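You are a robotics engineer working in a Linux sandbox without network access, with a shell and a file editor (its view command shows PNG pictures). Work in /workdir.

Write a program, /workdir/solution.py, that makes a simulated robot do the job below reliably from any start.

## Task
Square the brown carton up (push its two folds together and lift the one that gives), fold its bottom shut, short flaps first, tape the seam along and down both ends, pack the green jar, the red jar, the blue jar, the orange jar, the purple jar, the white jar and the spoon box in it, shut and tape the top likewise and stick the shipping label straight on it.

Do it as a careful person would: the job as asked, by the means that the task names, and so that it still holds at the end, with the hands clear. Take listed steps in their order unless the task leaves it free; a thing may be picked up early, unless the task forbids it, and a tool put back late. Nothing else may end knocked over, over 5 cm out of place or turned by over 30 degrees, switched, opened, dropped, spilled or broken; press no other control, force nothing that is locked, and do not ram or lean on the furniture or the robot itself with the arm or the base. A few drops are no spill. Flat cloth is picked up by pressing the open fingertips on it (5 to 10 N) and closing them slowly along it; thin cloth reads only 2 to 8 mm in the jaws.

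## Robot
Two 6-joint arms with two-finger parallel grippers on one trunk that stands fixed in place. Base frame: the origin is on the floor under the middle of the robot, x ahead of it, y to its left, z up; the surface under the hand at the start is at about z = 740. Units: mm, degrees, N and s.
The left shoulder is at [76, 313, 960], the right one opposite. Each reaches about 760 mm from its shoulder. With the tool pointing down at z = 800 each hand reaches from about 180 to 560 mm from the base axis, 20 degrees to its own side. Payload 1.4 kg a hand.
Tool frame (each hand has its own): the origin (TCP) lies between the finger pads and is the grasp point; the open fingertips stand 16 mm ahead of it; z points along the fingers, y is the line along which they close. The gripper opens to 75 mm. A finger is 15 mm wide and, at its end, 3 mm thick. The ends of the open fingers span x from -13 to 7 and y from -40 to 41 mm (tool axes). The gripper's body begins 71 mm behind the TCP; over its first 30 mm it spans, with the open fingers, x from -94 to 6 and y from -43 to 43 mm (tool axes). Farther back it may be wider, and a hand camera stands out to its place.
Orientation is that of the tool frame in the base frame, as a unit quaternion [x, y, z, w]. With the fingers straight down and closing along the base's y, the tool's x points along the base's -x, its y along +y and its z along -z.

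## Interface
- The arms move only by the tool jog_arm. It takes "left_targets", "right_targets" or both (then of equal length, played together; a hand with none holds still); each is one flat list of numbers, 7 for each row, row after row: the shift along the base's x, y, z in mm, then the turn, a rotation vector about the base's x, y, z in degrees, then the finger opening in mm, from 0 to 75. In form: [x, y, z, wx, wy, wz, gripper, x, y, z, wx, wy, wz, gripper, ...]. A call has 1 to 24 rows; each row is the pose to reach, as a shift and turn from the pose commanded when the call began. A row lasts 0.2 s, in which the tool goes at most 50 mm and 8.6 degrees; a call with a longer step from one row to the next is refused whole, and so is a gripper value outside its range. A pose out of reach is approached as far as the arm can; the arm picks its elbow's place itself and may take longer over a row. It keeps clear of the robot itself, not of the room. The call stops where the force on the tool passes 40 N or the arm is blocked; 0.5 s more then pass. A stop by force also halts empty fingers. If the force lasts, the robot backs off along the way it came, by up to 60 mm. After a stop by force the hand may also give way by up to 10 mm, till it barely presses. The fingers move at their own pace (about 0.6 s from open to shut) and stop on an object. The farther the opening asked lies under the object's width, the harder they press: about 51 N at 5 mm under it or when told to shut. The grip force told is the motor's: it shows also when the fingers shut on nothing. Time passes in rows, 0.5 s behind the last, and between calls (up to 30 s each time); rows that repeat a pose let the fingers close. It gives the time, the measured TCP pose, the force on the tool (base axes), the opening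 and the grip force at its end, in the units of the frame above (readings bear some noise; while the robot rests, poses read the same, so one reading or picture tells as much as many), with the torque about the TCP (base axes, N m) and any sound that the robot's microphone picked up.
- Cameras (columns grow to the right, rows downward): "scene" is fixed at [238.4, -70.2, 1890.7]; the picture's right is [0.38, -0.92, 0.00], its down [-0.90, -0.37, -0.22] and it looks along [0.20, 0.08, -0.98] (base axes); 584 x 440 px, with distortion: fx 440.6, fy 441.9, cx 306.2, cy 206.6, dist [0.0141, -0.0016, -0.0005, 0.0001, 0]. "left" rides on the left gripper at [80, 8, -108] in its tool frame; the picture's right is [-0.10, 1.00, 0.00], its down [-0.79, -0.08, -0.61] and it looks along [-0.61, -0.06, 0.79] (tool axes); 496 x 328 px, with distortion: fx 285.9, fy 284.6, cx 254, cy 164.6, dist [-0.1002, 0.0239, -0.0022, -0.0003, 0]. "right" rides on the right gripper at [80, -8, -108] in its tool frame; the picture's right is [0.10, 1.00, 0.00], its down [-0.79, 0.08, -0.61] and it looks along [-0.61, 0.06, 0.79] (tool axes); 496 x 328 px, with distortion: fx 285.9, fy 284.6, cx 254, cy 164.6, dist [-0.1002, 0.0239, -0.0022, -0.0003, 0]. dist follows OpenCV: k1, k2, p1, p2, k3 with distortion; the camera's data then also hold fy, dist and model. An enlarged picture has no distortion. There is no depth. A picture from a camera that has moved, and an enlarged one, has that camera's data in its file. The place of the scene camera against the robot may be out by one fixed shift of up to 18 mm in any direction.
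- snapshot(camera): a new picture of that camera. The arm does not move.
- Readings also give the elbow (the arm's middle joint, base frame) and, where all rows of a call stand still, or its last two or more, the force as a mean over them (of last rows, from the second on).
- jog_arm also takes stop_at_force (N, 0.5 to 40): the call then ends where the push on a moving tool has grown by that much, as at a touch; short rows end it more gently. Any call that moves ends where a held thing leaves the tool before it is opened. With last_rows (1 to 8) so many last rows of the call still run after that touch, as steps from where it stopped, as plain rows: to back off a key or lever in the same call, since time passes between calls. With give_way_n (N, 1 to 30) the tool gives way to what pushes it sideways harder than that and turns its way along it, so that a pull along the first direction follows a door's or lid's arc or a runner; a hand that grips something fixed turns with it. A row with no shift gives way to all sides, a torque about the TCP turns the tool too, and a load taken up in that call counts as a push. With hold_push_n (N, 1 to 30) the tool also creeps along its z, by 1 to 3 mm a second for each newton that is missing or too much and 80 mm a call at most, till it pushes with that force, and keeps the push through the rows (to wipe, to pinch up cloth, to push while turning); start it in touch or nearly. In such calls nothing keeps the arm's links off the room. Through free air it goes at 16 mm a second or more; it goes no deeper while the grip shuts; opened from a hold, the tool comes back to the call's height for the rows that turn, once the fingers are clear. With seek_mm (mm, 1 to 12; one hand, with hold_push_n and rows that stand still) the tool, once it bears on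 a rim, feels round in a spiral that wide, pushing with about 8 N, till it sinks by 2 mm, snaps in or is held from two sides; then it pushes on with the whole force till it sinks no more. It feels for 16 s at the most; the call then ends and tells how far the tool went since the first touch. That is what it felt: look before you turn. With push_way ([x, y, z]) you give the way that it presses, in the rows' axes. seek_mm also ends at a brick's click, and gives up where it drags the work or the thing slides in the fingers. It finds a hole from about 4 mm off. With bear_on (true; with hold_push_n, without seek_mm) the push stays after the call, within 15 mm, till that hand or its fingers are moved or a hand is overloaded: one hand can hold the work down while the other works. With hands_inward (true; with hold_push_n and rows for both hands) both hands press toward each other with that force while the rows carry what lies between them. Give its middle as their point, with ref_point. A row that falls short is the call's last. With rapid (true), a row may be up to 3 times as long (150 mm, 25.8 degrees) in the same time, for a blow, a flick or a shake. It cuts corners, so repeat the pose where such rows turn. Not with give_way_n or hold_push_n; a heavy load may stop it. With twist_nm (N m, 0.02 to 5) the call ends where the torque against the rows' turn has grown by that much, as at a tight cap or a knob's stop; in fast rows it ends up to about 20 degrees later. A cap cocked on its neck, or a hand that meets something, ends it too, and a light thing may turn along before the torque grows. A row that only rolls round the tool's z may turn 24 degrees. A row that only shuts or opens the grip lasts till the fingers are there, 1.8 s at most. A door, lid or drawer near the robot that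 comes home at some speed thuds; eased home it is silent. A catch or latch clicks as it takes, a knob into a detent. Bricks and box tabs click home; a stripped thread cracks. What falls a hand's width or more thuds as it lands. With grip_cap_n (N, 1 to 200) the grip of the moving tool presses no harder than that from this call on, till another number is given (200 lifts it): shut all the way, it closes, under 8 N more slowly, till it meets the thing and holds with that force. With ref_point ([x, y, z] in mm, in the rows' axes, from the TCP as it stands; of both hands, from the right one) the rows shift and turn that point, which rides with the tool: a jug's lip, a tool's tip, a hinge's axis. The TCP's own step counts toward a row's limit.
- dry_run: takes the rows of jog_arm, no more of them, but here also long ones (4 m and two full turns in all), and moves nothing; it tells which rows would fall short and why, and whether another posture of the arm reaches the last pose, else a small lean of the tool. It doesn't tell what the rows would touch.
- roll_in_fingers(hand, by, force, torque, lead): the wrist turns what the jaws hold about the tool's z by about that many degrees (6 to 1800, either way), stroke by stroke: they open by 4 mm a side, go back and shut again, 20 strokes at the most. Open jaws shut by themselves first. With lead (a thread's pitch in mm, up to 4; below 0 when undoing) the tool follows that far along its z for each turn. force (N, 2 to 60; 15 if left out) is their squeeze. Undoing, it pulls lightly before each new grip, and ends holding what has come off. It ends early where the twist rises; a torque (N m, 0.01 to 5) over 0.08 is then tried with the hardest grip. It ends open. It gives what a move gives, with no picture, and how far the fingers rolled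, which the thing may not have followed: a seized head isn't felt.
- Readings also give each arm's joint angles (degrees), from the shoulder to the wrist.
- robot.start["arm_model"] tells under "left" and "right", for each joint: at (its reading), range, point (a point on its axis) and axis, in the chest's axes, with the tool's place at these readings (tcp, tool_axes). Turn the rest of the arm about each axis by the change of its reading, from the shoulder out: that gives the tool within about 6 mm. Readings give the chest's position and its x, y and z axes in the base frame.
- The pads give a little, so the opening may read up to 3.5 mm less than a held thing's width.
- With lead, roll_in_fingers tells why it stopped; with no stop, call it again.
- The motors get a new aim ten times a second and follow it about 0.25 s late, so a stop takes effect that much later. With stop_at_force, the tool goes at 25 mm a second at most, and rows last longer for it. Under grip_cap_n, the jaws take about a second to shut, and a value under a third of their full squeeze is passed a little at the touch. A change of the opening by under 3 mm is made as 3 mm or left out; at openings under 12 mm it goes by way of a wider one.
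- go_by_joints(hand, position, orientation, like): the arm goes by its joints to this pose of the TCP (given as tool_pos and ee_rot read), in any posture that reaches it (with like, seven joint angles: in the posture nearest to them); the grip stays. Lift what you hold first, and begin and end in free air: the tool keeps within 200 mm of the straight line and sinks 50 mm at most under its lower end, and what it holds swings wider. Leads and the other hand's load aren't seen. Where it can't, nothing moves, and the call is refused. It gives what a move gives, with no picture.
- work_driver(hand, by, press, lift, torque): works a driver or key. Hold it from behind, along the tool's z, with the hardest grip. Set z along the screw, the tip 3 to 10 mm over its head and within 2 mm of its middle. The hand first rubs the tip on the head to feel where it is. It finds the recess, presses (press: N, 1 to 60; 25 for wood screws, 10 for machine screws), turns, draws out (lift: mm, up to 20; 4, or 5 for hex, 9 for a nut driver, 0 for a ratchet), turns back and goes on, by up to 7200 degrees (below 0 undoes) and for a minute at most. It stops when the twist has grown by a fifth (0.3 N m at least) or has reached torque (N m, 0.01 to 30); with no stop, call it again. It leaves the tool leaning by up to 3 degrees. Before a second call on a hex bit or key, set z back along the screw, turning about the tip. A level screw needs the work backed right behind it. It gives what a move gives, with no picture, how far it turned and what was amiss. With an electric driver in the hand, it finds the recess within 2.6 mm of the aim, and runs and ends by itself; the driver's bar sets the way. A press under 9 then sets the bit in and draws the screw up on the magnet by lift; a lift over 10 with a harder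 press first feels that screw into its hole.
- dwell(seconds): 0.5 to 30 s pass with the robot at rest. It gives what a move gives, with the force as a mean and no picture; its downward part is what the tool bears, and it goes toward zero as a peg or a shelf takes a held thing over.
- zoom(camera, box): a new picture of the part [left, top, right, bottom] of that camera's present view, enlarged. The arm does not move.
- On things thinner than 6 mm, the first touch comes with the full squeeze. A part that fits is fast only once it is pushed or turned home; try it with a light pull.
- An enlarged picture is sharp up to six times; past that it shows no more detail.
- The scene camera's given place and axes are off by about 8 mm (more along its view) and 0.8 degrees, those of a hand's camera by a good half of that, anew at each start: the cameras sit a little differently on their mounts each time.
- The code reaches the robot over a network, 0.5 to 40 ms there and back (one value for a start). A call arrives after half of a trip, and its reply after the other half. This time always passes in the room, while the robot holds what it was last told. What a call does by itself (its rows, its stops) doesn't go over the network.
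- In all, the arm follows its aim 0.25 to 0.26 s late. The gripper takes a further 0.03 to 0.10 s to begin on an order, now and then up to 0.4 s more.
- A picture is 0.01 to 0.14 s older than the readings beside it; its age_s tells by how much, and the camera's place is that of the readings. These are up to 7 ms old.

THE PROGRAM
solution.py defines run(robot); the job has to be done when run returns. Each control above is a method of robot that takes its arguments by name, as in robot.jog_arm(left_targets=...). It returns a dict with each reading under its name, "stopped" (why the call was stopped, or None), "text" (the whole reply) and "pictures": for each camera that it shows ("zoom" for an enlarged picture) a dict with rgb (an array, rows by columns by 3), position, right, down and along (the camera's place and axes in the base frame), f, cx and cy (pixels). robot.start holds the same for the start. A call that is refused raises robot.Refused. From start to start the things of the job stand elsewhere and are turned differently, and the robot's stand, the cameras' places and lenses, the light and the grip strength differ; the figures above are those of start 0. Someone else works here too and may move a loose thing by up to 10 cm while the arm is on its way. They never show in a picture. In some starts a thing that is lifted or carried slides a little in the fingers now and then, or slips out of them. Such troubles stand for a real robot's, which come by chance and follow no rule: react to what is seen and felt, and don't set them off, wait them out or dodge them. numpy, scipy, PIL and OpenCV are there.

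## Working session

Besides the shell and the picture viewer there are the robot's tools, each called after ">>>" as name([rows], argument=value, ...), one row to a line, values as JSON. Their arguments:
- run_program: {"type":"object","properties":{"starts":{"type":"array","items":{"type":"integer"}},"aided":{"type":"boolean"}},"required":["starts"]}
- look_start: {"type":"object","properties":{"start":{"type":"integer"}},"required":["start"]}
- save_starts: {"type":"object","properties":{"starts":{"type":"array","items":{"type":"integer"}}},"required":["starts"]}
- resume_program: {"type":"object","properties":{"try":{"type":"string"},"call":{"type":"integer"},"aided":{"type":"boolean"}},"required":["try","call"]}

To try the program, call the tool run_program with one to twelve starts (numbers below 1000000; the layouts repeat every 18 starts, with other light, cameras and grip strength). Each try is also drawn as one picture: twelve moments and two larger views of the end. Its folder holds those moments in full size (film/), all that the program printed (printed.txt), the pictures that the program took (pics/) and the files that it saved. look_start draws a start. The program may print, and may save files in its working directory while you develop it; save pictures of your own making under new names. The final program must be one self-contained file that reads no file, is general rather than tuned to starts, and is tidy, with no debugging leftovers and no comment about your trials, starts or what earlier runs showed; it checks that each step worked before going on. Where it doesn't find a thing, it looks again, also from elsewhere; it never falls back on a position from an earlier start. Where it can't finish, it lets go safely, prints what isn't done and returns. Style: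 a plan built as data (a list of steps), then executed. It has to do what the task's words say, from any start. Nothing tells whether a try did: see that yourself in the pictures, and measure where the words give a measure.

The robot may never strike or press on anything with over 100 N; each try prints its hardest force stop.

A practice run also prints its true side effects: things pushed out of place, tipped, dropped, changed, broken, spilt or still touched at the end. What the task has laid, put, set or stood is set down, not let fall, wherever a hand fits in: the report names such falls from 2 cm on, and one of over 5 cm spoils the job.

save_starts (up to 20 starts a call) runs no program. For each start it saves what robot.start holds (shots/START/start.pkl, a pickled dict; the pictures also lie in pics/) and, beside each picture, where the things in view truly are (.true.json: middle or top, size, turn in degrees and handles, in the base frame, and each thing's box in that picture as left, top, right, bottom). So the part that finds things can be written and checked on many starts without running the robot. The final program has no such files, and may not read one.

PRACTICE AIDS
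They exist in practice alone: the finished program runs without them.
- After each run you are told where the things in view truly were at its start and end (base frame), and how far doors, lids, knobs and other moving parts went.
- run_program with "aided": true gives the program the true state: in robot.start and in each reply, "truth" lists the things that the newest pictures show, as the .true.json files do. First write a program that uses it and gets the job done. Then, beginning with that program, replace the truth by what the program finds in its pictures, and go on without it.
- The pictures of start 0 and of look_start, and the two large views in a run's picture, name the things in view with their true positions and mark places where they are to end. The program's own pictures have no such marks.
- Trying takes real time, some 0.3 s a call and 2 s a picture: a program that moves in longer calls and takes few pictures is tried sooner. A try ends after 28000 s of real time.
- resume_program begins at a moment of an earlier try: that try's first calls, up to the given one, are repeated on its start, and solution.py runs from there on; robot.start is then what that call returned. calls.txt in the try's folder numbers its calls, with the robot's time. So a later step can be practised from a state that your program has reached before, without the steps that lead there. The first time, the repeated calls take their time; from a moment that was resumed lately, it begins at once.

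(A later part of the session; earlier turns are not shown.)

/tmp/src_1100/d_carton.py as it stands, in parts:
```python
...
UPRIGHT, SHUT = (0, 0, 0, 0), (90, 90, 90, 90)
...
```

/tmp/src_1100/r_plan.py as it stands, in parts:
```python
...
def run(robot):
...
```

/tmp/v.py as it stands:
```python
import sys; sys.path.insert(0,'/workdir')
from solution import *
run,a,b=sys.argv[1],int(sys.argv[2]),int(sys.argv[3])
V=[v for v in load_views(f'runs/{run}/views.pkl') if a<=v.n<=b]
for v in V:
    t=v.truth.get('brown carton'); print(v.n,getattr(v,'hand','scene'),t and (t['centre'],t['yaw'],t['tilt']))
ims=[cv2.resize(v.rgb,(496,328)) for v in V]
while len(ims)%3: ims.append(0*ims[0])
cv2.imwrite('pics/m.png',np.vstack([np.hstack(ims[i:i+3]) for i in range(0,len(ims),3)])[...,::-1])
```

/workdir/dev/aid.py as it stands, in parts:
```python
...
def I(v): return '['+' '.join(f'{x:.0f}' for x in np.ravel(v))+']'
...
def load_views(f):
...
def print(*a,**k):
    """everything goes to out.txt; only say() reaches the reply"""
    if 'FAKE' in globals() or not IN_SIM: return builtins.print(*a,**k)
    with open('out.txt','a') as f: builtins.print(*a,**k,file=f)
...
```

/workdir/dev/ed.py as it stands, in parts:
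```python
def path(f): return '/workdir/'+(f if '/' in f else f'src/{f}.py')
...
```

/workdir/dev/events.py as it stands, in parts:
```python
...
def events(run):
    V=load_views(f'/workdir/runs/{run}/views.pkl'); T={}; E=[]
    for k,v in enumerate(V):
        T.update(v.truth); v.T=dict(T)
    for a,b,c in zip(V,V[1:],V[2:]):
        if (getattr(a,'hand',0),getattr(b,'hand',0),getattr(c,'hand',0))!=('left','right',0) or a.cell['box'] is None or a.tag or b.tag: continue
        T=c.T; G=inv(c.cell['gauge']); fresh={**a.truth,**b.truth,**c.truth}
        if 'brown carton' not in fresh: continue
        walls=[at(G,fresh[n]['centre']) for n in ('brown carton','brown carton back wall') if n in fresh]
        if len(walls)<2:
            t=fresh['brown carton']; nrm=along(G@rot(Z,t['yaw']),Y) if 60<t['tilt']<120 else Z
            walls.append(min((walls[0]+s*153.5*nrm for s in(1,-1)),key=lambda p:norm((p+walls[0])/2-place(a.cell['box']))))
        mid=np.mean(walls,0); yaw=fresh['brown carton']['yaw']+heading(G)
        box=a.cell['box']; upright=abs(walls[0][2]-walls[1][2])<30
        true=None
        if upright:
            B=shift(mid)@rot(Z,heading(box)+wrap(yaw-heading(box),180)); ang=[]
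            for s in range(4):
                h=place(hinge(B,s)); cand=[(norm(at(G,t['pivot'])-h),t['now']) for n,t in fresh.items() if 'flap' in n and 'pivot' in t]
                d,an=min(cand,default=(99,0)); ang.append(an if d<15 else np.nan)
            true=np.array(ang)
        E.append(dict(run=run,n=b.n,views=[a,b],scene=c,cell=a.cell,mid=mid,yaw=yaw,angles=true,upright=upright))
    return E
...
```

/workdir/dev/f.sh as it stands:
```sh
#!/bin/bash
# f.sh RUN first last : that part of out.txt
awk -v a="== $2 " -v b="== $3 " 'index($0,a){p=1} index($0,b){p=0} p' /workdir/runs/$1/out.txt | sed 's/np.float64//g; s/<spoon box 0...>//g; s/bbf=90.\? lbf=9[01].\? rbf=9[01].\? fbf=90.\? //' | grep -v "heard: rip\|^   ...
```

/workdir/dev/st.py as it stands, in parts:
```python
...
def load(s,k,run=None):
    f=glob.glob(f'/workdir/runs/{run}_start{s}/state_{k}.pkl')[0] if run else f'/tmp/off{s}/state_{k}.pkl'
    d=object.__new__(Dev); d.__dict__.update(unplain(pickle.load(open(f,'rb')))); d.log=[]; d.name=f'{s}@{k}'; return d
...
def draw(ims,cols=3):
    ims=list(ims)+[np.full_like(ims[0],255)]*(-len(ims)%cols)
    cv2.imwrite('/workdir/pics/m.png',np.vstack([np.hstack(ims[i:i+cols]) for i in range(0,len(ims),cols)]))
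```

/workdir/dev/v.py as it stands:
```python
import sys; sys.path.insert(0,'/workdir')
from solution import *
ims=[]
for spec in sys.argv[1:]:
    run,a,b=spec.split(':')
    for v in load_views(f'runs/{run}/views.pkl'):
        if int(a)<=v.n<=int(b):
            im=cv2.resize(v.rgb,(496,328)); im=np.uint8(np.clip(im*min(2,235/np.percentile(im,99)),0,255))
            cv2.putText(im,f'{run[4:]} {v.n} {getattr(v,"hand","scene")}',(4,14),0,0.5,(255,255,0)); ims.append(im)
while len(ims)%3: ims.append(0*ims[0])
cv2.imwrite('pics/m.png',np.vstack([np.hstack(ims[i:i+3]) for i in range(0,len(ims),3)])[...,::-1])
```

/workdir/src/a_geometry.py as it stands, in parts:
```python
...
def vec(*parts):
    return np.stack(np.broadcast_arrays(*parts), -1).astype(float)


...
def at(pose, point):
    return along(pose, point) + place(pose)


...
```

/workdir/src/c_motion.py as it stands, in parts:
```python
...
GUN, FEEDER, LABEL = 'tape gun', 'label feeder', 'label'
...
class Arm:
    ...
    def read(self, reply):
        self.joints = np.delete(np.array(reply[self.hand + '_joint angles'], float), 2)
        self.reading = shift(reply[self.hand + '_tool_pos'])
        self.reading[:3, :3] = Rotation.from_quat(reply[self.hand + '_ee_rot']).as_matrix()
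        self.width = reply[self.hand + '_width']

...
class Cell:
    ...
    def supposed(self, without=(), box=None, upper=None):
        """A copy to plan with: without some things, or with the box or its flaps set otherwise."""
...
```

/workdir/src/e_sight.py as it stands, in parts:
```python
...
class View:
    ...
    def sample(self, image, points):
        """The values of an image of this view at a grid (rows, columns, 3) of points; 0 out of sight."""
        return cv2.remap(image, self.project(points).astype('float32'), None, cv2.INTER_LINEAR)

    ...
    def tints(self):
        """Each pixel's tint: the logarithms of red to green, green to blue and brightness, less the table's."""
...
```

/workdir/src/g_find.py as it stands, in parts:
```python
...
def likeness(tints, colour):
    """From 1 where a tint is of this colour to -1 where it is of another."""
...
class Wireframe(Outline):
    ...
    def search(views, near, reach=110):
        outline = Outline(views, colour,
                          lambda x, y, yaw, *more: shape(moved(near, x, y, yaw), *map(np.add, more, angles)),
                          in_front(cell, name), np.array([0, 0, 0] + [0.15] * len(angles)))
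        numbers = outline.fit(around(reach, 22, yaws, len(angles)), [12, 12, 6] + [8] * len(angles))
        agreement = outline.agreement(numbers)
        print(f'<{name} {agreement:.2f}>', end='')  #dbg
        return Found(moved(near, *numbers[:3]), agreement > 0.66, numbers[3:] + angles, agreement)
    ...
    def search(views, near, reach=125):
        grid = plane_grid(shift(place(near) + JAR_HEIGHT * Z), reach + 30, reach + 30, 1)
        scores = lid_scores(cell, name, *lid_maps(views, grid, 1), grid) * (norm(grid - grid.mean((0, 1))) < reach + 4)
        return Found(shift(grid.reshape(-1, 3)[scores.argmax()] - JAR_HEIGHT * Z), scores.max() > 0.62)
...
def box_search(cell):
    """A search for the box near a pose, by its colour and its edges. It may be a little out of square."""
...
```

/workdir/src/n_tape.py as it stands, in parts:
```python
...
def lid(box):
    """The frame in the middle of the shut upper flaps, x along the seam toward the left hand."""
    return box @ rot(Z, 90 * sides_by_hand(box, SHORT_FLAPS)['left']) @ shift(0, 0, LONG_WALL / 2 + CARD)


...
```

View /workdir/pics/m.png

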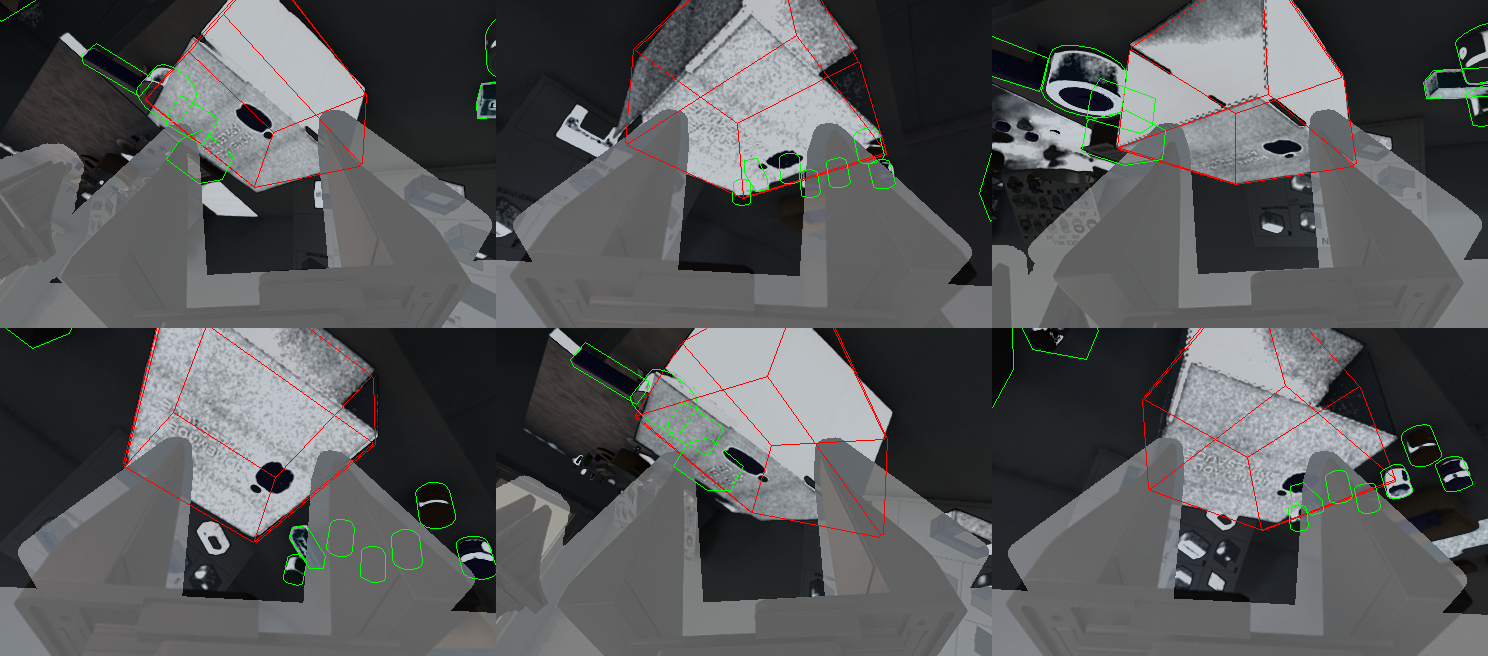

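```bash
cd /workdir; W=210 dev/f.sh 063_start31 7 9 | cut -c1-330; echo; W=230 dev/f.sh 063_start32 6 7 | head -36 | tail -22
```

```text
== 7 turn it right side up [call 507 t=883 real 945 cpu 137 mem 323]
stand -inf -inf
stand -inf -inf
stand -inf 1.94
carry [420 80 860] [126] {'left': 3, 'right': 1} [(2.15), (2.23)]
strayed 0 [512] carried |L p[491 100 906] e[-6 -3 0] F[-1.9 -6.6  0. ] w0 |R p[413 -33 906] e[3 0 3] F[ 4.9  6.8 -1.2] w0
     lw=92? rw=92? bbf=90 lbf=90 rbf=93 fbf=90 [426 -34 877] y-31 t89
[514] carried |L p[480 127 906] e[-6 0 1] F[-4.3 -4.7  0.2] w0 |R p[360 31 908] e[3 -1 5] F[10.   7.5 -3.6] w0
     lw=92? rw=92? bbf=90 lbf=90 rbf=93 fbf=90 [371 32 879] y-53 t90
[516] carried |L p[479 127 889] e[-7 1 2] F[-3.7 -6.1 -0.7] w0 |R p[359 31 891] e[2 -0 5] F[15.  12.  -7.3] w0
     lw=92? rw=92? bbf=90 lbf=90 rbf=93 fbf=90 [370 32 862] y-53 t90
<box 0.50 skew -3><box 0.49 skew -2>seen [90 90 90 90]   box [418 79 860] [127] err [1 -1 0] yaw -0.2     lw=92 rw=92? bbf=90 lbf=90 rbf=93? fbf=90? [370 32 861] y-53 t90
stand -inf 1.72
carry [460 80 860] [74] {'left': 0, 'right': 2} [(2.18), (2.21)]
strayed 0 [534] carried |L p[384 184 907] e[1 -2 3] F[ 3.  -6.7 -1.7] w0 |R p[471 -23 905] e[-6 3 0] F[-1.5  4.9  0.3] w0
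     lw=92 rw=92 bbf=90? lbf=90 rbf=93 fbf=90? [371 46 879] y-68 t90
[536] carried |L p[489 188 907] e[-4 -3 3] F[-1.9 -5.2  0.7] w0 |R p[428 -28 907] e[-2 4 2] F[ 4.   6.5 -0.8] w0
     lw=92 rw=92 bbf=90? lbf=90 rbf=93 fbf=90? [398 96 880] y-106 t90
[538] carried |L p[489 187 889] e[-5 -3 3] F[-1.9 -4.9  0.9] w0 |R p[429 -28 889] e[-2 4 2] F[3.  5.8 0.3] w0
     lw=92 rw=92 bbf=90? lbf=90 rbf=93 fbf=90? [398 95 862] y-106 t90
<box 0.53 skew -2><box 0.53 skew -1>seen [90 90 90 90]   box [458 78 860] [74] err [-2 -0 0] yaw 0.1     lw=92 rw=92? bbf=90? lbf=90 rbf=93? fbf=90 [398 95 861] y-106 t90
stand -inf 1.95
carry [400 100 819] [90] {'left': 0, 'right': 2} [(2.1), (2.21)]
strayed 0 [556] carried |L p[413 202 900] e[-3 -3 1] F[-2.  -3.1  1.1] w0 |R p[368 -18 907] e[-1 2 2] F[1.  4.9 0.2] w0
     lw=92 rw=92 bbf=90? lbf=90 rbf=93 fbf=90? [382 95 928] y-102 t120
[558] carried |L p[343 211 913] e[1 -4 4] F[-0.2 -2.6  0.9] w0 |R p[342 -15 911] e[1 0 2] F[-0.5 11.9 -1.6] w0
     lw=92 rw=92 bbf=90? lbf=90 rbf=92 fbf=90? [364 94 944] y-91 t176
[560] carried |L p[390 213 864] e[-0 -2 3] F[ 0.3 -5.5 -0.4] w0 |R p[388 -12 864] e[-1 3 3] F[1.6 4.  0.1] w0
     lw=92 rw=92 [412 97 896] y-91 t180
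<box 0.63 skew -2><box 0.39 skew 2>seen [90 90 90 90]   box [400 102 819] [89] err [-2 -0 -1] yaw -0.4     lw=92 rw=92? [413 97 895] y-91 t180
stand -inf 1.36
carry [400 100 789] [90] {'left': 0, 'right': 2} [(2.12), (2.14)]
strayed 0 [578] carried |L p[360 213 858] e[-5 -4 2] F[-0.1 -5.2  0.3] w0 |R p[364 -12 859] e[3 2 3] F[-0.4  8.1 -2.5] w0
     lw=92 rw=92 [431 96 921] y-90 t162
[580] carried |L p[365 211 866] e[1 -4 4] F[-0.5 -4.6  0.4] w0 |R p[367 -13 861] e[3 2 -0] F[-0.8  6.5 -0.2] w0
     lw=92 rw=92 [419 98 786] y-90 t54
[582] carried |L p[398 213 822] e[-2 -2 2] F[ 0.7 -3.1  3.2] w0 |R p[401 -10 840] e[1 6 20] F[-2.4 11.3 -8. ] w0
     lw=92 rw=92 [425 97 767] y-89 t34
<box 0.43 skew 0><box 0.52 skew 2>seen [-0 -2 9 -4]   box [438 96 789] [87] err [-2 -45 -47] yaw -0.4     lw=92 rw=92? [420 93 742] y-93 t0
== 8 spread the short top flaps [call 595 t=1065 real 1111 cpu 172 mem 323]
stand 1.12 1.39
carry [440 80 789] [122] {'left': 0, 'right': 2} [(2.22), (2.18)]
strayed 0 [600] carried |L p[428 204 839] e[-1 -3 0] F[-0.3 -1.6  2.7] w0 |R p[452 -19 841] e[-1 4 1] F[-0.8  3.8  2.1] w0
     lw=92 rw=92 [422 84 757] y-84 t1
[602] carried |L p[381 177 841] e[1 -1 2] F[ 2.9 -4.9  0.2] w0 |R p[499 -14 841] e[-4 3 1] F[-2.2  5.7 -0.1] w0
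     lw=92 rw=92 [427 61 758] y-59 t1
[604] carried |L p[379 177 822] e[-1 -1 2] F[ 3.2 -5.2  0.2] w0 |R p[498 -13 825] e[-5 4 4] F[-2.6  4.8 -0.4] w0
     lw=92 rw=92 [426 60 742] y-59 t0
<box 0.41 skew -4><box 0.41 skew -4>seen [-3 0 12 -2]   box [436 80 789] [120] err [-5 -47 -47] yaw -0.9     lw=92 rw=92? [426 59 742] y-59 t0
flaps [(1.89), (1.87)]
strayed 0     before lw=92 rw=92 [431 31 742] y-58 t0
[621] pushed |L p[351 226 825] e[-2 3 -2] F[ 0.2 -0.7 -1.2] w0 |R p[565 -20 885] e[45 41 55] F[  8.7   1.2 -26.3] w0
     lw=92 rw=92 btf=2 rtf=2 [472 5 759] y-58 t12
<box 0.36 skew -4><box 0.12 skew -2><box 0.29 skew -1><box 0.27 skew 6><box 0.27 skew -4><box 0.42 skew -3><box 0.20 skew 0><box 0.39 skew -1>seen [2 -2 3 -2]   box [472 16 789] [115] err [-3 -42 -47] yaw -0.9 
spread the short top flaps: the flaps did not go as far as they should
     lw=92 rw=92? btf=2? [455 -4 742] y-64 t0
<box 0.37 skew -2><box 0.34 skew 0><box 0.30 skew -2><box 0.30 skew -2><box 0.30 skew 0><box 0.31 skew -2><box 0.37 skew 0><box 0.26 skew 4>spread the short top flaps: the carton is not to be seen
     lw=92 rw=92? btf=2? [455 -4 742] y-64 t0
<box 0.36 skew -2><box 0.33 skew -0><box 0.32 skew -3><box 0.29 skew -1><box 0.30 skew -3><box 0.35 skew -3><box 0.37 skew -0><box 0.28 skew 3>spread the short top flaps: the carton is not to be seen
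     lw=92 rw=92? btf=2? [455 -4 742] y-64 t0
<box 0.38 skew -2><box 0.34 skew -1><box 0.30 skew -2><box 0.30 skew -1><box 0.30 skew -0><box 0.30 skew 0><box 0.37 skew -0><box 0.26 skew 1>spread the short top flaps: the carton is not to be seen
     lw=92 rw=92? btf=2? [455 -4 742] y-64 t0
memory 323 cpu 242

     lw=88? rw=88? bbf=48 lbf=90 rbf=90? fbf=48 [421 -89 880] y-57 t91
[361] carried |L p[549 -23 904] e[-6 -2 -2] F[-2.6 -4.7  1.5] w0 |R p[449 -139 908] e[2 2 4] F[ 7.   6.2 -3.4] w0
     lw=88? rw=88? bbf=48 lbf=90 rbf=90? fbf=48 [449 -139 880] y-39 t91
[363] carried |L p[550 -24 888] e[-6 -3 -0] F[-3.5 -3.4  1.6] w0 |R p[450 -138 891] e[2 3 5] F[ 5.9  5.3 -1.8] w0
     lw=88? rw=88? bbf=48 lbf=90 rbf=90 fbf=48 [450 -139 862] y-39 t90
<box 0.56 skew 2><box 0.56 skew 2>seen [93 48 82 46]   box [500 -80 860] [140] err [3 0 0] yaw -1.0     lw=87? rw=87 bbf=48? lbf=90 rbf=90 fbf=48 [450 -139 861] y-39 t90
<tape gun 0.99>park 9 [398 -398 769] [48]
<tape gun 0.93>gun check True [-0 2 0]
[391] held lifted [-2 -1 -2][-1 -2 -3] w 21.8
[394] held carried [-2 0 -2][-2 -0 -3] w 21.8
[396] down |R p[419 -375 754] e[0 1 4] F[-0.6 -1.  -5.4] w22
<tape gun 0.99><tape gun 0.96>gun check True [-1 -2 0]
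[413] held lifted [-2 1 -1][-1 0 -1] w 21.8
tape [(1.93), (1.53)]
strayed 0 [417] borne |L p[425 -16 900] e[-9 9 -10] F[  0.4  -0.5 -15.1] w41
[421] held at start [-1 -2 1][-1 -4 1] w 21.8
[423] 2 roller [-117 1 -50] e [93] axis [-1 100 0] F [ 6.4 -0.3 -0.4] L [ -5.8   0.2 -16.4] gun [-3 2 3][-2 5 3] box err [3 -0 0] yaw -0.0 t 90
[425] 7 roller [-65 5 14] e [96] axis [-2 100 1] F [-0.2  0.2 -0.8] L [ -2.8   0.2 -16.7] gun [-0 -1 3][-0 -1 2] box err [2 -1 0] yaw -0.0 t 90
[427] 10 roller [7 5 9] e [90] axis [-1 100 2] F [ 0.7  0.9 -5.6] L [ -1.2   0.2 -14.9] gun [-3 -1 2][-2 -0 1] box err [2 -1 0] yaw -0.0 t 90
[431] 12 roller [74 -1 9] e [55] axis [-1 100 0] F [ 0.9  0.1 -7. ] L [-0.1  0.1  0.2] gun [-2 -0 1][-1 0 1] box err [2 -1 0] yaw -0.0 t 90
[448] borne |L p[516 -21 905] e[-1 1 0] F[  0.8  -1.4 -13.9] w0
[450] 16 roller [136 0 -18] e [43] axis [-1 100 0] F [-1.1 -0.7 -1.4] L [ -0.3  -0.1 -14. ] gun [-1 -2 1][-0 -2 0] box err [3 0 0] yaw -0.0 t 90
```

```bash
cd /workdir; cat > /tmp/w.py <<'E'
import glob,re
for f in sorted(glob.glob('runs/06[23]_start*/out.txt')):
    L=open(f).read().split('\n'); step=0
    o=''
    for i,l in enumerate(L):
        if l.startswith('== '): step=int(l.split()[1])
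        if l.startswith('carry') and step in(4,7):
            ts=[]
            for m in L[i+1:i+9]:
                g=re.search(r'y-?\d+ t(\d+)$',m)
                if g: ts.append(int(g[1]))
                if '<box' in m: break
            if len(ts)>2 and max(ts)-min(ts)>20: o+=f'  {step}:{ts}'
    print(f[5:-8],o)
E
python3 /tmp/w.py
```

```text
062_start1   7:[118, 172, 179, 180]  7:[126, 75, 88, 90]
062_start12   7:[124, 170, 161, 180]  7:[162, 110, 90, 90]
062_start14   7:[124, 171, 179, 180]  7:[142, 81, 90, 90]  7:[73, 22, 4, 0]
062_start15   7:[118, 172, 177, 180]  7:[159, 107, 90, 90]
062_start16 
062_start17   7:[123, 179, 179, 180]  7:[162, 109, 90, 90]
062_start4   7:[121, 180, 167, 180]  7:[86, 57, 90, 90]
062_start6 
063_start19   7:[115, 169, 180, 180]  7:[162, 111, 91, 90]
063_start21 
063_start22   7:[122, 180, 175, 180]  7:[145, 83, 90, 90]
063_start27   7:[120, 176, 180, 180]  7:[161, 109, 90, 90]
063_start28 
063_start29   7:[109, 164, 179, 180]  7:[162, 109, 91, 90]
063_start30   7:[120, 177, 179, 180]  7:[162, 103, 90, 90]
063_start31   7:[120, 176, 180, 180]  7:[162, 54, 34, 0]
063_start32 
063_start33 
```

```bash
cd /workdir; sed -i "s/if l.startswith('== '): step=int(l.split()\[1\])/if '== ' in l: step=int(l.split('== ')[1].split()[0])/; s/06\[23\]/06[0-3]/" /tmp/w.py; python3 /tmp/w.py | grep ":"
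```

```text
060_start1   4:[19, 77, 88, 90]
060_start12   4:[19, 78, 90, 90]
060_start16   4:[20, 79, 90, 90]
060_start17   4:[11, 34, 11, 0]
060_start4   4:[19, 78, 90, 90]
060_start6   4:[20, 79, 90, 90]
062_start1   4:[22, 86, 89, 90]  7:[118, 172, 179, 180]  7:[126, 75, 88, 90]
062_start12   4:[25, 101, 99, 90]  7:[124, 170, 161, 180]  7:[162, 110, 90, 90]
062_start14   4:[23, 105, 88, 88]  7:[124, 171, 179, 180]  7:[142, 81, 90, 90]  7:[73, 22, 4, 0]
062_start15   4:[23, 88, 90, 90]  7:[118, 172, 177, 180]  7:[159, 107, 90, 90]
062_start16   4:[22, 86, 88, 88]
062_start17   4:[31, 96, 94, 90]  7:[123, 179, 179, 180]  7:[162, 109, 90, 90]
062_start4   4:[22, 86, 89, 90]  7:[121, 180, 167, 180]  7:[86, 57, 90, 90]
063_start19   4:[23, 90, 90, 90]  7:[115, 169, 180, 180]  7:[162, 111, 91, 90]
063_start22   4:[31, 97, 90, 90]  7:[122, 180, 175, 180]  7:[145, 83, 90, 90]
063_start27   4:[29, 88, 90, 90]  7:[120, 176, 180, 180]  7:[161, 109, 90, 90]
063_start28   4:[31, 116, 116]
063_start29   4:[22, 85, 90, 90]  7:[109, 164, 179, 180]  7:[162, 109, 91, 90]
063_start30   4:[25, 87, 88, 90]  7:[120, 177, 179, 180]  7:[162, 103, 90, 90]
063_start31   4:[29, 93, 90, 90]  7:[120, 176, 180, 180]  7:[162, 54, 34, 0]
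063_start32   4:[23, 88, 90, 90]
```

```bash
cd /workdir; W=250 dev/f.sh 063_start32 6 7 | tail -n +37 | head -24; python3 dev/v.py 063_start32:460:490
```

```text
[452] 18 roller [118 7 -48] e [39] axis [3 100 0] F [-10.3  -3.7  -5.6] L [  4.2  -0.3 -13.9] gun [-5 -4 1][-4 -6 0] box err [3 0 0] yaw -0.0 t 90
[453] ['heard: snap']
[454] 19 roller [124 -3 -47] e [65] axis [2 100 -1] F [-4.1 -1.6 -3.3] L [  0.9   0.2 -13.8] gun [-1 -5 0][-0 -7 2] box err [3 0 0] yaw -1.0 t 90
[456] 20 roller [162 -7 -36] e [66] axis [-0 100 -2] F [-0.3 -0.  -1.1] L [ -0.9   0.  -13.9] gun [-1 -2 1][0 -4 2] box err [3 0 0] yaw -1.0 t 90
[460] 21 roller [165 -7 25] e [66] axis [0 100 -2] F [ 0.   0.4 -0.6] L [-0.2 -0.7 -2.7] gun [0 -3 -0][0 -4 1] box err [3 0 0] yaw -1.0 t 90
[464] held carried [-3 0 -1][-2 -1 0] w 21.8
[466] down |R p[422 -373 752] e[2 1 2] F[-0.1  0.3 -1.6] w22
<box 0.54 skew 2><box 0.51 skew 2>seen [84 51 86 72]   box [498 -79 860] [140] err [1 0 0] yaw -1.0     lw=88? rw=88 [450 -139 861] y-39 t90
tape the bottom: the tape does not hold the flaps shut
     lw=88? rw=88 [450 -139 861] y-39 t90
<box 0.48 skew 1>seen [95 52 86 72]   box [498 -80 860] [140] err [1 -1 0] yaw -1.0     lw=88? rw=88 [450 -139 861] y-39 t90
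<tape gun 0.97><tape gun 0.96>gun check True [-1 -1 0]
[507] held lifted [-2 1 -2][-1 1 -2] w 21.8
tape [(1.93), (1.55)]
strayed 0 [511] borne |L p[413 -11 895] e[-19 14 -15] F[  4.7  -3.  -19.5] w42
tape the bottom: the left hand slid off the lid
     lw=88 rw=88? [451 -142 861] y-39 t90
[518] held carried [-3 1 -1][-1 1 -2] w 21.8
[520] down |R p[424 -374 754] e[3 2 4] F[ 0.8  0.6 -3. ] w22
<box 0.48 skew 1>seen [88 52 86 72]   box [502 -85 860] [140] err [1 0 0] yaw -0.5     lw=88? rw=88 ftf=2 [454 -145 861] y-39 t90
<tape gun 0.98><tape gun 0.95>gun check True [-2 -2 0]
[547] held lifted [-2 1 -1][-2 -0 -1] w 21.8
tape [(1.93), (1.6)]
strayed 0 [551] borne |L p[420 -20 897] e[-17 11 -14] F[  3.7  -1.9 -17.8] w42
```

View /workdir/pics/m.png

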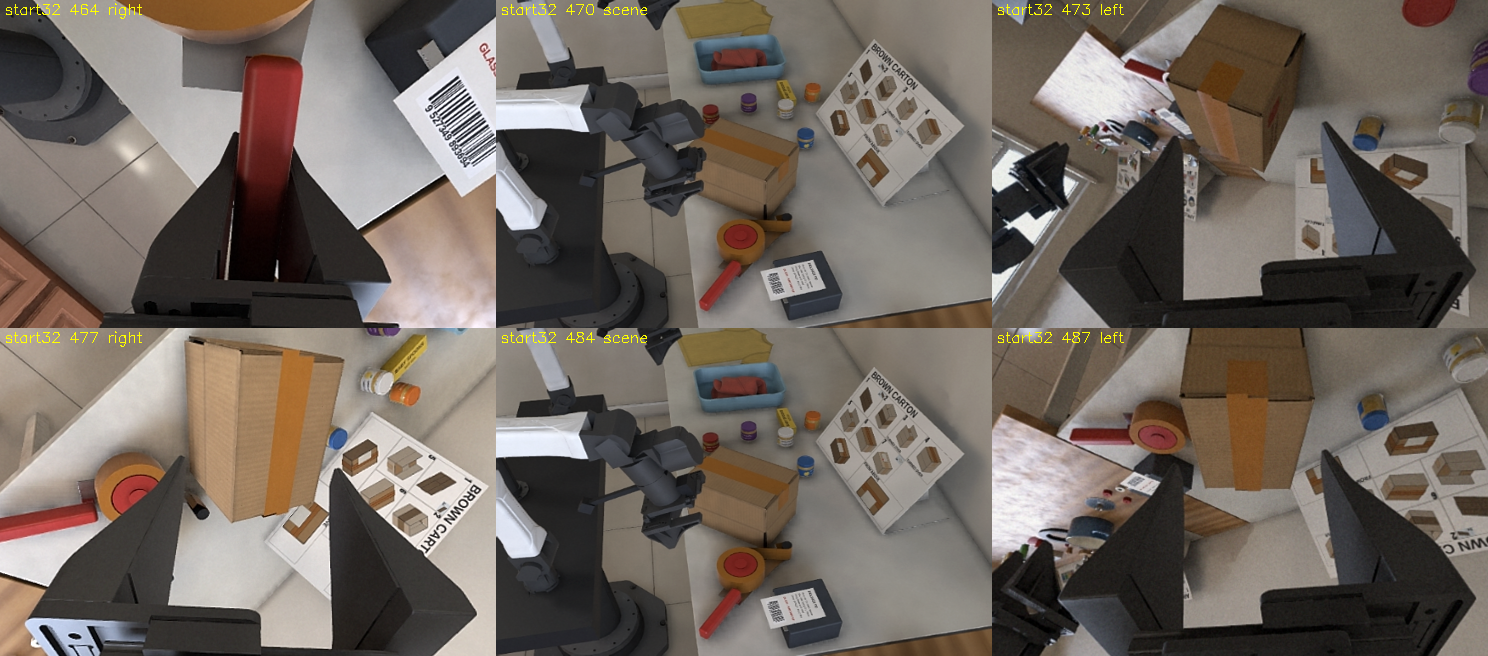

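```bash
cd /workdir; cat > /tmp/ev.py <<'E'
"""events: (run, n, state, [scene,left,right])"""
import sys; sys.path.insert(0,'/workdir/dev')
from st import *
def events(pat,want=lambda c:True):
    for f in sorted(glob.glob(f'/workdir/runs/{pat}/views.pkl')):
        V=load_views(f); run=f.split('/')[-2]
        d=load(run.split('start')[1],3,run[:3])
        for a,b,c in zip(V,V[1:],V[2:]):
            if not hasattr(a,'hand') and getattr(b,'hand','')=='left' and getattr(c,'hand','')=='right' and b.cell['box'] is not None and want(b.cell):
                e=d.supposed(); e.__dict__.update(b.cell); e.upper=tuple(e.upper); e.lower=tuple(e.lower); e.name=f'{run[4:]}@{b.n}'
                yield e,[a,b,c]
E
cat > /tmp/w.py <<'E'
exec(open('/tmp/ev.py').read())
import io,contextlib
R=[]
for e,vs in events('063*',lambda c:c['box'][2,2]>.5 and c['upper'][1]>35 and c['upper'][3]>35):
    s=e.supposed(upper=SHUT); b=io.StringIO()
    with contextlib.redirect_stdout(b): f=box_search(s)(vs[1:],e.box)
    seam=lid(f.pose); o=''
    x=np.linspace(-100,100,21)
    for v in vs:
        T=v.tints(); P=at(seam,vec(x[:,None],vec(-52,-42,-10,10,42,52),0)); t=v.sample(T,P); ok=v.sample(v.clear,P).min(-1)>.99
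        d=(t[:,2:4].mean(1)-t[:,[0,1,4,5]].mean(1))[ok]
        o+=f' |{ok.sum():2d} '+(I(100*np.median(d,0))+I(100*np.percentile(d[:,:2].sum(-1),10)) if ok.sum() else '')
    R.append(f"{'SHUT' if e.upper==SHUT else 'open'} {e.name[5:]} {b.getvalue()[5:9]}{o}")
print('\n'.join(sorted(R)))
E
python3 /tmp/w.py
```

```text
SHUT 19@1047 0.45 | 0  |21 [21 43 -5][61] |21 [22 57 -7][77]
SHUT 19@1107 0.48 | 0  |21 [9 17 -5][2] |21 [12 26 -5][32]
SHUT 19@470 0.49 | 0  |21 [20 37 -4][53] |21 [22 51 -6][69]
SHUT 19@493 0.53 | 0  |20 [19 38 -4][53] |17 [21 46 -6][64]
SHUT 22@441 0.52 | 0  |21 [19 33 -4][52] |14 [21 51 -6][70]
SHUT 27@1019 0.48 | 0  |21 [21 49 -7][68] |21 [22 55 -7][75]
SHUT 27@1063 0.49 | 0  |21 [7 12 -2][10] |21 [12 28 -4][35]
SHUT 27@457 0.45 | 0  |17 [22 57 -7][74] |21 [22 55 -7][71]
SHUT 27@483 0.45 | 0  |20 [21 55 -6][72] |21 [22 59 -7][78]
SHUT 27@513 0.48 | 0  |15 [22 52 -6][70] |21 [23 61 -8][79]
SHUT 29@432 0.43 |21 [21 54 -7][72] |21 [21 41 -5][58] |17 [20 44 -6][61]
SHUT 30@1009 0.37 |21 [5 4 -20][-20] |21 [5 3 -22][-32] |21 [3 3 -5][-14]
SHUT 30@1083 0.46 |21 [21 50 -6][68] |21 [19 38 -5][55] |21 [22 55 -7][74]
SHUT 30@1129 0.47 |21 [11 21 -4][25] |21 [12 18 -3][26] |21 [8 14 -3][11]
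SHUT 30@457 0.41 |21 [22 48 -6][67] |17 [21 44 -5][61] |21 [23 56 -7][76]
SHUT 31@502 0.50 |11 [22 59 -7][78] |19 [21 45 -6][64] |21 [19 39 -5][52]
SHUT 31@524 0.50 |20 [22 58 -8][76] |20 [21 50 -7][65] |21 [22 59 -8][79]
SHUT 31@546 0.53 |20 [22 57 -8][77] |21 [19 34 -5][28] |21 [22 58 -7][79]
SHUT 32@473 0.54 |13 [21 50 -6][70] |21 [14 11 -0][23] |21 [21 46 -6][63]
open 19@362 0.51 | 0  |21 [-1 -0 1][-5] |21 [1 1 0][0]
open 19@384 0.38 | 0  |21 [3 0 -17][-18] |20 [0 0 -0][-1]
open 19@929 0.42 | 0  |21 [-3 -4 -6][-14] |21 [0 1 5][-4]
open 19@951 0.41 | 0  |21 [1 -0 -19][-13] |21 [-0 -2 -5][-16]
open 19@973 0.39 | 0  |21 [3 1 -20][-32] |21 [-2 -3 13][-7]
open 22@320 0.48 | 0  |21 [-2 -2 9][-7] |21 [-1 -1 2][-11]
open 22@342 0.42 | 0  |21 [-0 -4 -19][-24] |21 [-3 -5 16][-10]
open 27@313 0.35 | 0  |21 [-0 -0 1][-12] |17 [-4 -5 -14][-14]
open 27@338 0.38 | 0  |21 [1 -1 -17][-19] |21 [-0 -0 13][-6]
open 27@360 0.35 | 0  |21 [2 2 -10][-21] |19 [0 0 0][0]
open 27@891 0.35 | 0  |19 [-3 -4 -11][-26] |21 [-1 -2 -10][-15]
open 27@913 0.38 | 0  |21 [-0 -3 -5][-10] |21 [-0 0 -3][-6]
open 27@937 0.37 | 0  |20 [7 7 -23][-31] |21 [-2 -4 20][-11]
open 29@344 0.36 |21 [3 5 -3][0] |19 [-0 -3 14][-7] |19 [-1 -4 -8][-13]
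open 29@366 0.39 |20 [-5 -5 18][-16] |21 [3 2 -8][-22] |21 [-3 -6 16][-14]
open 30@338 0.45 |21 [-2 -3 -12][-16] |17 [-1 -0 8][-9] |21 [0 1 2][-2]
open 30@360 0.39 |21 [2 -1 -18][-43] |20 [-1 -2 -21][-32] |21 [-2 -2 15][-7]
open 30@912 0.41 |21 [-1 -1 -12][-11] |21 [-1 1 -14][-11] |21 [1 1 1][-1]
open 30@935 0.42 |21 [-2 -3 -6][-13] |21 [-0 -0 -2][-3] |14 [0 1 7][-3]
open 30@958 0.42 |21 [5 6 -21][-22] |21 [3 3 -20][-24] |21 [-3 -1 17][-7]
open 31@363 0.57 |16 [-2 -3 -7][-15] |16 [-4 -5 2][-22] |21 [-2 -3 -2][-15]
open 31@385 0.37 |16 [-1 -1 13][-9] |21 [-1 -2 -8][-24] |17 [-3 -5 -28][-28]
open 31@408 0.43 |11 [-7 -10 22][-22] |21 [4 6 -15][-10] |21 [-6 -9 20][-25]
open 32@326 0.49 | 0  |21 [-1 -1 9][-8] |19 [-2 -4 -2][-11]
open 32@349 0.42 | 9 [-1 -1 3][-4] |21 [-1 -1 -4][-20] |21 [-0 -0 11][-2]
open 32@371 0.39 |14 [-1 -3 14][-6] |21 [2 -1 -18][-24] |21 [-1 -1 14][-6]
open 32@487 0.49 |14 [21 49 -6][69] |21 [20 39 -5][53] |21 [21 46 -6][65]
open 32@527 0.48 |14 [21 50 -6][69] |21 [20 38 -5][50] |21 [21 47 -6][65]
open 32@567 0.49 |15 [21 50 -6][68] |21 [19 38 -4][51] |21 [21 46 -6][65]
```

```bash
cd /workdir; grep -ho "borne |L p[^]]*] e[^]]*] F[^]]*] w[0-9]*" runs/06[23]_start*/out.txt | sed 's/borne |L //' | sort -k1.100 | awk '{printf "%s; ", $0} NR%3==0{print ""}' | sed 's/p\[[^]]*\] //g; s/  */ /g'; echo; W=250 dev/f.sh 063_start30 12 13 | head -8;  W=200 dev/f.sh 063_start30 18 19 | grep -v "carried\|lw=" | head -20
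```

```text
e[-12 5 -8] F[ 4.1 -1.3 -19.4] w42; e[-6 4 -2] F[ 2. -0.5 -11.6] w0; e[-7 10 -8] F[ 1.9 -2.1 -18.9] w41; 
e[-8 7 -7] F[ 2.6 -1.1 -18.7] w42; e[-7 7 -7] F[ -0.2 0.1 -14.5] w41; e[-10 9 -11] F[ -0.8 0.8 -12.5] w42; 
e[-9 9 -10] F[ 0.6 -0.2 -15.3] w42; e[-8 8 -10] F[ 0. 0.2 -14.1] w42; e[-5 8 -7] F[ -0.2 -0. -14.8] w41; 
e[-6 10 -8] F[ -1.5 1.1 -12.4] w42; e[-6 8 -7] F[ 0.7 -0.8 -16.6] w42; e[-9 7 -8] F[ 1.2 -0.7 -16.2] w42; 
e[-7 9 -8] F[ 0.6 -0.3 -15.7] w42; e[-9 7 -8] F[ 1.7 -0.8 -16.7] w42; e[-3 4 -2] F[ 0.3 -0.9 -9. ] w0; 
e[-9 9 -10] F[ 0.3 -0.1 -15.2] w42; e[-9 10 -8] F[ 1.9 -1.6 -18.1] w41; e[-7 7 -7] F[ 0.8 -0.4 -16.3] w42; 
e[-10 8 -10] F[ -0.7 0.3 -13.8] w42; e[-9 9 -9] F[ 0.5 -0.5 -15.6] w41; e[-9 9 -10] F[ 0.3 -0. -15.2] w42; 
e[-4 -1 -1] F[ 0.8 -0.4 -13.8] w0; e[-5 4 -1] F[ 0.6 -1.4 -10.6] w0; e[3 -1 1] F[ -0.2 -0.5 -13.8] w0; 
e[-19 14 -15] F[ 4.7 -3. -19.5] w42; e[-1 1 -0] F[ 0.7 -1.6 -13.9] w0; e[-17 11 -14] F[ 3.7 -1.9 -17.8] w42; 
e[-1 1 0] F[ 0.3 -2.7 -13.4] w0; e[-9 9 -10] F[ 0.4 -0.5 -15.1] w41; e[-16 11 -14] F[ 2.5 -1.1 -16.4] w42; 
e[-2 1 -2] F[ 0. 1.4 -11.6] w0; e[-0 2 -0] F[ 0.1 -1.2 -13.7] w0; e[1 3 -2] F[ -0.2 -0.5 -12.5] w0; 
e[-1 8 -8] F[ -0.1 -3.5 -12.2] w0; e[5 -1 4] F[ -1.1 1.4 -13. ] w0; e[-2 1 0] F[ 0.4 -0.7 -13.7] w0; 
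e[4 -1 2] F[ -0.5 0.1 -10. ] w0; e[-2 -1 2] F[ 0.2 -0.2 -14. ] w0; e[-1 -1 2] F[ 0.2 -0.6 -14.1] w0; 
e[-3 2 -3] F[ 0.8 -0.9 -13.2] w0; e[0 0 -0] F[ -0.2 0.8 -12.4] w0; e[-1 2 -1] F[ 1. -2.8 -14.7] w0; 
e[-1 2 -2] F[ -0. 0. -12.1] w0; e[-1 1 -2] F[ 0.2 -0.4 -12.5] w0; e[-3 1 -1] F[ 0.1 0. -12.2] w0; 
e[-1 1 0] F[ 0.8 -1.4 -13.9] w0; 
== 12 pack the orange jar [call 635 t=1134 real 1123 cpu 121 mem 292]
pack orange jar left Hold(lean=8, offset=0, depth=10) 2.15 1.75
item check True [ 0. -1.  0.]
[647] held lifted [1 -2 27] t0 w 45.4
strayed 0 [651] held carried [1 -2 28] t0 w 45.4
[653] down |L p[384 42 801] e[0 0 0] F[ 0.1  0.  -1.7] w45
pack the orange jar: something is in the way of the orange jar
     lw=89 rw=89? ltf=-49? rtf=-50? ftf=-7 [432 39 787] y-75 t90
== 18 tape the top [call 917 t=1693 real 1614 cpu 170 mem 292]
stand -inf 1.68
carry [420 -40 789] [146] {'left': 3, 'right': 1} [(1.57), (1.84)]
stand -inf 1.8
carry [420 -40 789] [146] {'left': 3, 'right': 1} [(1.79), (1.85)]
<tape gun 0.90><tape gun 0.98>gun check True [-1 -1 0]
[978] held lifted [0 -1 -1][2 -1 -1] w 21.8
tape [(1.9), (1.92)]
strayed 0 [984] borne |L p[350 9 828] e[-9 9 -10] F[  0.6  -0.2 -15.3] w42
[988] held at start [5 -1 1][5 -1 -9] w 21.8
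[990] 2 roller [-119 2 -50] e [93] axis [-1 100 -0] F [ 6.8 -1.3 -2. ] L [ -4.1   0.  -14.2] gun [3 4 2][4 6 -7] box err [0 -0 -2] yaw -0.2 t 90
[992] 7 roller [-72 8 14] e [95] axis [-2 100 1] F [ 0.5 -1.6 -2.3] L [ -4.8  -0.1 -19.4] gun [5 1 1][5 1 -8] box err [0 -0 -2] yaw -0.2 t 90
behind -1.3 tape the top: the tape did not stick
[1002] down |R p[350 -386 759] e[7 2 9] F[  5.    3.8 -15.5] w22
<tape gun 0.90><tape gun 0.98>gun check True [-2 0 0]
[1029] held lifted [1 -1 -0][1 -2 -1] w 21.8
tape [(1.91), (1.92)]
strayed 0 [1033] borne |L p[350 9 828] e[-10 9 -11] F[ -0.8   0.8 -12.5] w42
[1037] held at start [3 -1 -2][4 -2 -1] w 21.8
[1039] 2 roller [-117 1 -49] e [93] axis [-2 100 -0] F [6.2 0.8 1.3] L [ -6.1   0.  -16.6] gun [2 4 1][3 6 2] box err [3 -0 -2] yaw -0.7 t 90
```

```bash
cd /workdir; for r in runs/06[0-3]_start*; do echo -n "${r:5}: "; grep -ho "held [a-z ]*\[[^]]*\]\[[^]]*\]\| 21 roller.*gun \[[^]]*\]\[[^]]*\]\| 20 roller.*gun \[[^]]*\]\[[^]]*\]" $r/out.txt | sed 's/held lifted/L/; s/held carried/C/; s/held at start/S/; s/ 2[01] roller.*gun/E/; s/\[[^]]*\]\[/[/; s/ \[/[/' | tr '\n' ' '; echo; done | grep "\["; for r in runs/06[0-3]_start*; do echo -n "${r:5}: "; grep -ho "held [a-z ]*\[[^]]*\] t[0-9]*" $r/out.txt | sed 's/held lifted /L/; s/held carried /C/; s/ t0//' | tr '\n' ' '; echo; done | grep "\[" | cut -c1-330
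```

```text
060_start1: L[-1 -3 -4] C[-2 -1 -3] L[-1 -1 -2] C[-1 -1 -2] L[-11 -1 -15] S[-11 -2 -15] 
060_start12: L[1 0 1] C[3 -0 2] L[-2 -1 -1] S[-1 -1 -1] 
060_start16: L[-2 -1 -0] C[0 2 -0] L[-1 1 -2] S[2 -2 1] 
060_start4: L[-1 0 -2] C[-0 -0 -2] L[-1 -1 -2] S[-1 -1 -1] 
060_start6: L[-2 0 -1] C[1 2 -1] L[-2 2 -1] S[0 -2 -1] 
062_start1: L[-1 -1 -2] C[-1 0 -1] L[0 -0 -2] S[-0 -3 -3] E[1 2 -3] C[-1 0 -2] L[-2 -1 -1] S[-1 -2 -2] E[3 -1 -2] C[-2 0 -1] L[-2 -1 -0] C[-1 -3 -1] 
062_start12: L[1 1 0] C[2 -1 0] L[-2 -2 -1] S[-2 -2 -2] E[-0 -4 -2] C[-1 -1 1] 
062_start14: L[-3 -1 -2] C[-1 1 -3] L[-1 1 -2] S[1 -5 -1] E[2 -4 0] C[1 1 -2] 
062_start15: L[-0 1 -2] C[3 2 -1] L[-1 0 -3] S[1 -4 -2] E[-0 -4 -2] C[-2 -0 -3] 
062_start16: L[-1 0 -2] C[3 2 -1] L[-1 0 -1] S[1 -5 -0] E[1 -5 1] C[-1 1 -1] 
062_start17: L[-3 0 -1] C[0 2 -4] L[-1 2 -0] S[3 -2 1] E[1 -3 1] C[6 1 -3] L[-2 1 -1] S[1 -2 1] C[-1 2 -3] 
062_start4: L[-1 -0 -2] C[-0 -0 -2] L[-2 0 -1] S[-1 -2 -1] E[-1 -4 -1] C[-2 -0 -1] 
063_start19: L[0 -1 -2] C[0 -1 -1] L[0 -0 -3] S[-1 -3 -5] E[4 -4 -5] E[3 -4 -5] C[-0 -0 -3] L[2 -0 -2] S[1 -2 -4] E[5 -2 -5] E[5 -3 -5] C[3 1 -3] L[2 -1 1] C[2 -1 -0] 
063_start22: L[-2 0 -2] C[-1 1 -2] L[-1 0 -1] S[1 -3 -2] E[1 -4 -0] E[1 -5 -0] C[-1 1 -0] 
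063_start27: L[-2 1 -3] C[2 3 -3] L[-1 2 -1] S[2 -6 0] E[1 -6 0] E[0 -6 1] C[-1 1 -1] L[-0 1 -2] S[2 -5 -1] E[3 -6 -0] E[2 -6 0] C[1 2 -2] L[-1 1 -2] C[-1 -1 -2] 
063_start29: L[-2 1 -2] C[3 4 -3] L[-0 1 -2] S[-0 -5 -0] E[-0 -6 -1] E[1 -6 -1] C[-0 1 -1] 
063_start30: L[-1 0 -3] C[-2 -0 -2] L[-0 -1 -1] S[3 -1 -1] E[4 -3 -1] E[4 -2 -2] C[2 -0 -0] L[2 -1 -1] S[5 -1 -9] C[3 0 -9] L[1 -2 -1] S[4 -2 -1] E[5 -3 -0] E[5 -3 -2] C[2 -1 -1] L[0 -1 -1] C[1 -1 -2] 
063_start31: L[-2 -1 -1] C[-1 1 -2] L[0 -0 -2] S[6 -5 6] E[2 -3 1] E[2 -2 1] C[4 0 -6] 
063_start32: L[-1 -2 -3] C[-2 -0 -3] L[-1 0 -1] S[-1 -4 1] E[0 -4 2] E[0 -4 1] C[-2 -1 0] L[-1 1 -2] C[-1 1 -2] L[-2 -0 -1] C[-3 -0 -1] L[-3 -0 -2] 
063_start33: L[-1 1 -3] C[-1 -0 -3] 
062_start1: L[-1 0 26] t1 C[-2 2 28] t1 L[-1 1 28] C[-1 2 31] t1 L[-1 0 27] C[-1 2 29] t1 L[-2 -0 26] C[-3 2 28] t1 L[1 1 26] C[0 -0 23] t1 L[-1 -1 27] C[-2 2 29] L[-0 2 25] C[-0 1 24] t1 L[-2 -1 25] C[-2 2 28] t1 L[-2 1 14] C[-0 3 15] t8 held peeled [17 -1 -25] t51 
062_start15: L[-2 -1 27] C[0 -1 27] 
062_start17: L[-3 2 28] C[-2 -2 29] L[-3 2 27] C[-0 -2 27] L[-1 -2 26] C[-0 -2 26] L[-2 0 27] C[-1 -2 28] t1 L[-2 1 29] C[2 -3 30] L[-5 -1 25] C[-3 -1 24] t1 L[-0 4 27] C[-2 -2 28] L[-1 0 14] C[-1 1 15] t8 
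062_start4: L[1 -2 27] C[-1 -0 27] L[-0 -2 26] C[1 -2 26] 
063_start19: L[-1 -2 27] C[-2 0 29] L[-3 1 26] C[-0 0 29] t1 L[-1 -1 26] t1 C[1 -0 28] t1 L[-1 -2 25] C[0 -0 27] t1 L[0 0 26] C[-2 -1 24] t1 L[-1 -2 26] C[-1 -1 29] L[-1 -0 27] C[-1 -0 24] t1 L[-0 -2 27] C[0 -0 29] L[-1 0 14] t1 C[1 0 15] t7 held peeled [24 2 -20] t42 
063_start21: L[1 -2 26] C[-2 -0 25] 
063_start27: L[-1 3 27] C[2 -1 28] t1 L[0 -2 26] C[2 -1 27] L[-2 -0 28] C[-0 -1 28] L[-2 2 25] C[1 -2 26] L[-1 2 27] C[2 -1 27] L[-2 0 25] C[-1 -2 24] L[-2 2 28] C[-1 2 29] L[-2 -2 26] C[0 -1 27] L[-0 -2 15] C[-3 -1 15] held peeled [15 -2 -25] t50 
063_start29: L[1 -0 28] C[1 -1 29] t1 L[-0 1 26] C[1 -0 29] t1 
063_start30: L[-0 2 26] C[1 -2 27] t1 L[-0 -2 28] C[0 -1 28] L[-2 3 26] C[-2 -1 26] t1 L[-0 -0 26] C[2 -1 27] L[1 -2 27] C[1 -2 28] C[1 -2 27] t1 L[1 -2 29] C[1 -2 29] L[-2 -1 27] C[-0 -1 28] L[-2 -1 25] C[-1 -1 26] L[5 -3 15] C[2 -1 16] L[-0 -2 15] C[0 1 16] t8 held peeled [16 2 -27] t52 
063_start31: L[0 0 27] C[1 0 28] L[-1 -1 27] C[-1 1 27] t1 grep: runs/061_start6/out.txt: No such file or directory
grep: runs/061_start6/out.txt: No such file or directory
```

```bash
cd /workdir; cat > /tmp/w.py <<'E'
import sys; sys.path.insert(0,'/workdir/dev')
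from st import *
ims=[]
for run in ('063_start30','063_start31','063_start27'):
    V=[v for v in load_views(f'runs/{run}/views.pkl') if getattr(v,'hand','')=='right' and v.arms['right']['load'].name==GUN]
    P=[(a,b) for a,b in zip(V,V[1:]) if b.tag=='at start']
    for a,b in P[-2:][:1+(run[-2:]=='30')]:
        im=b.rgb[...,::-1].copy()
        cs,_=cv2.findContours(np.uint8(likeness(a.tints(),'red')>0),cv2.RETR_EXTERNAL,cv2.CHAIN_APPROX_NONE)
        cv2.drawContours(im,cs,-1,(0,255,0),1); cv2.putText(im,f'{run} {b.n}',(5,20),0,.6,(0,255,255),2); ims.append(im)
draw(ims,2)
E
python3 /tmp/w.py
```

```text
(no output)
```

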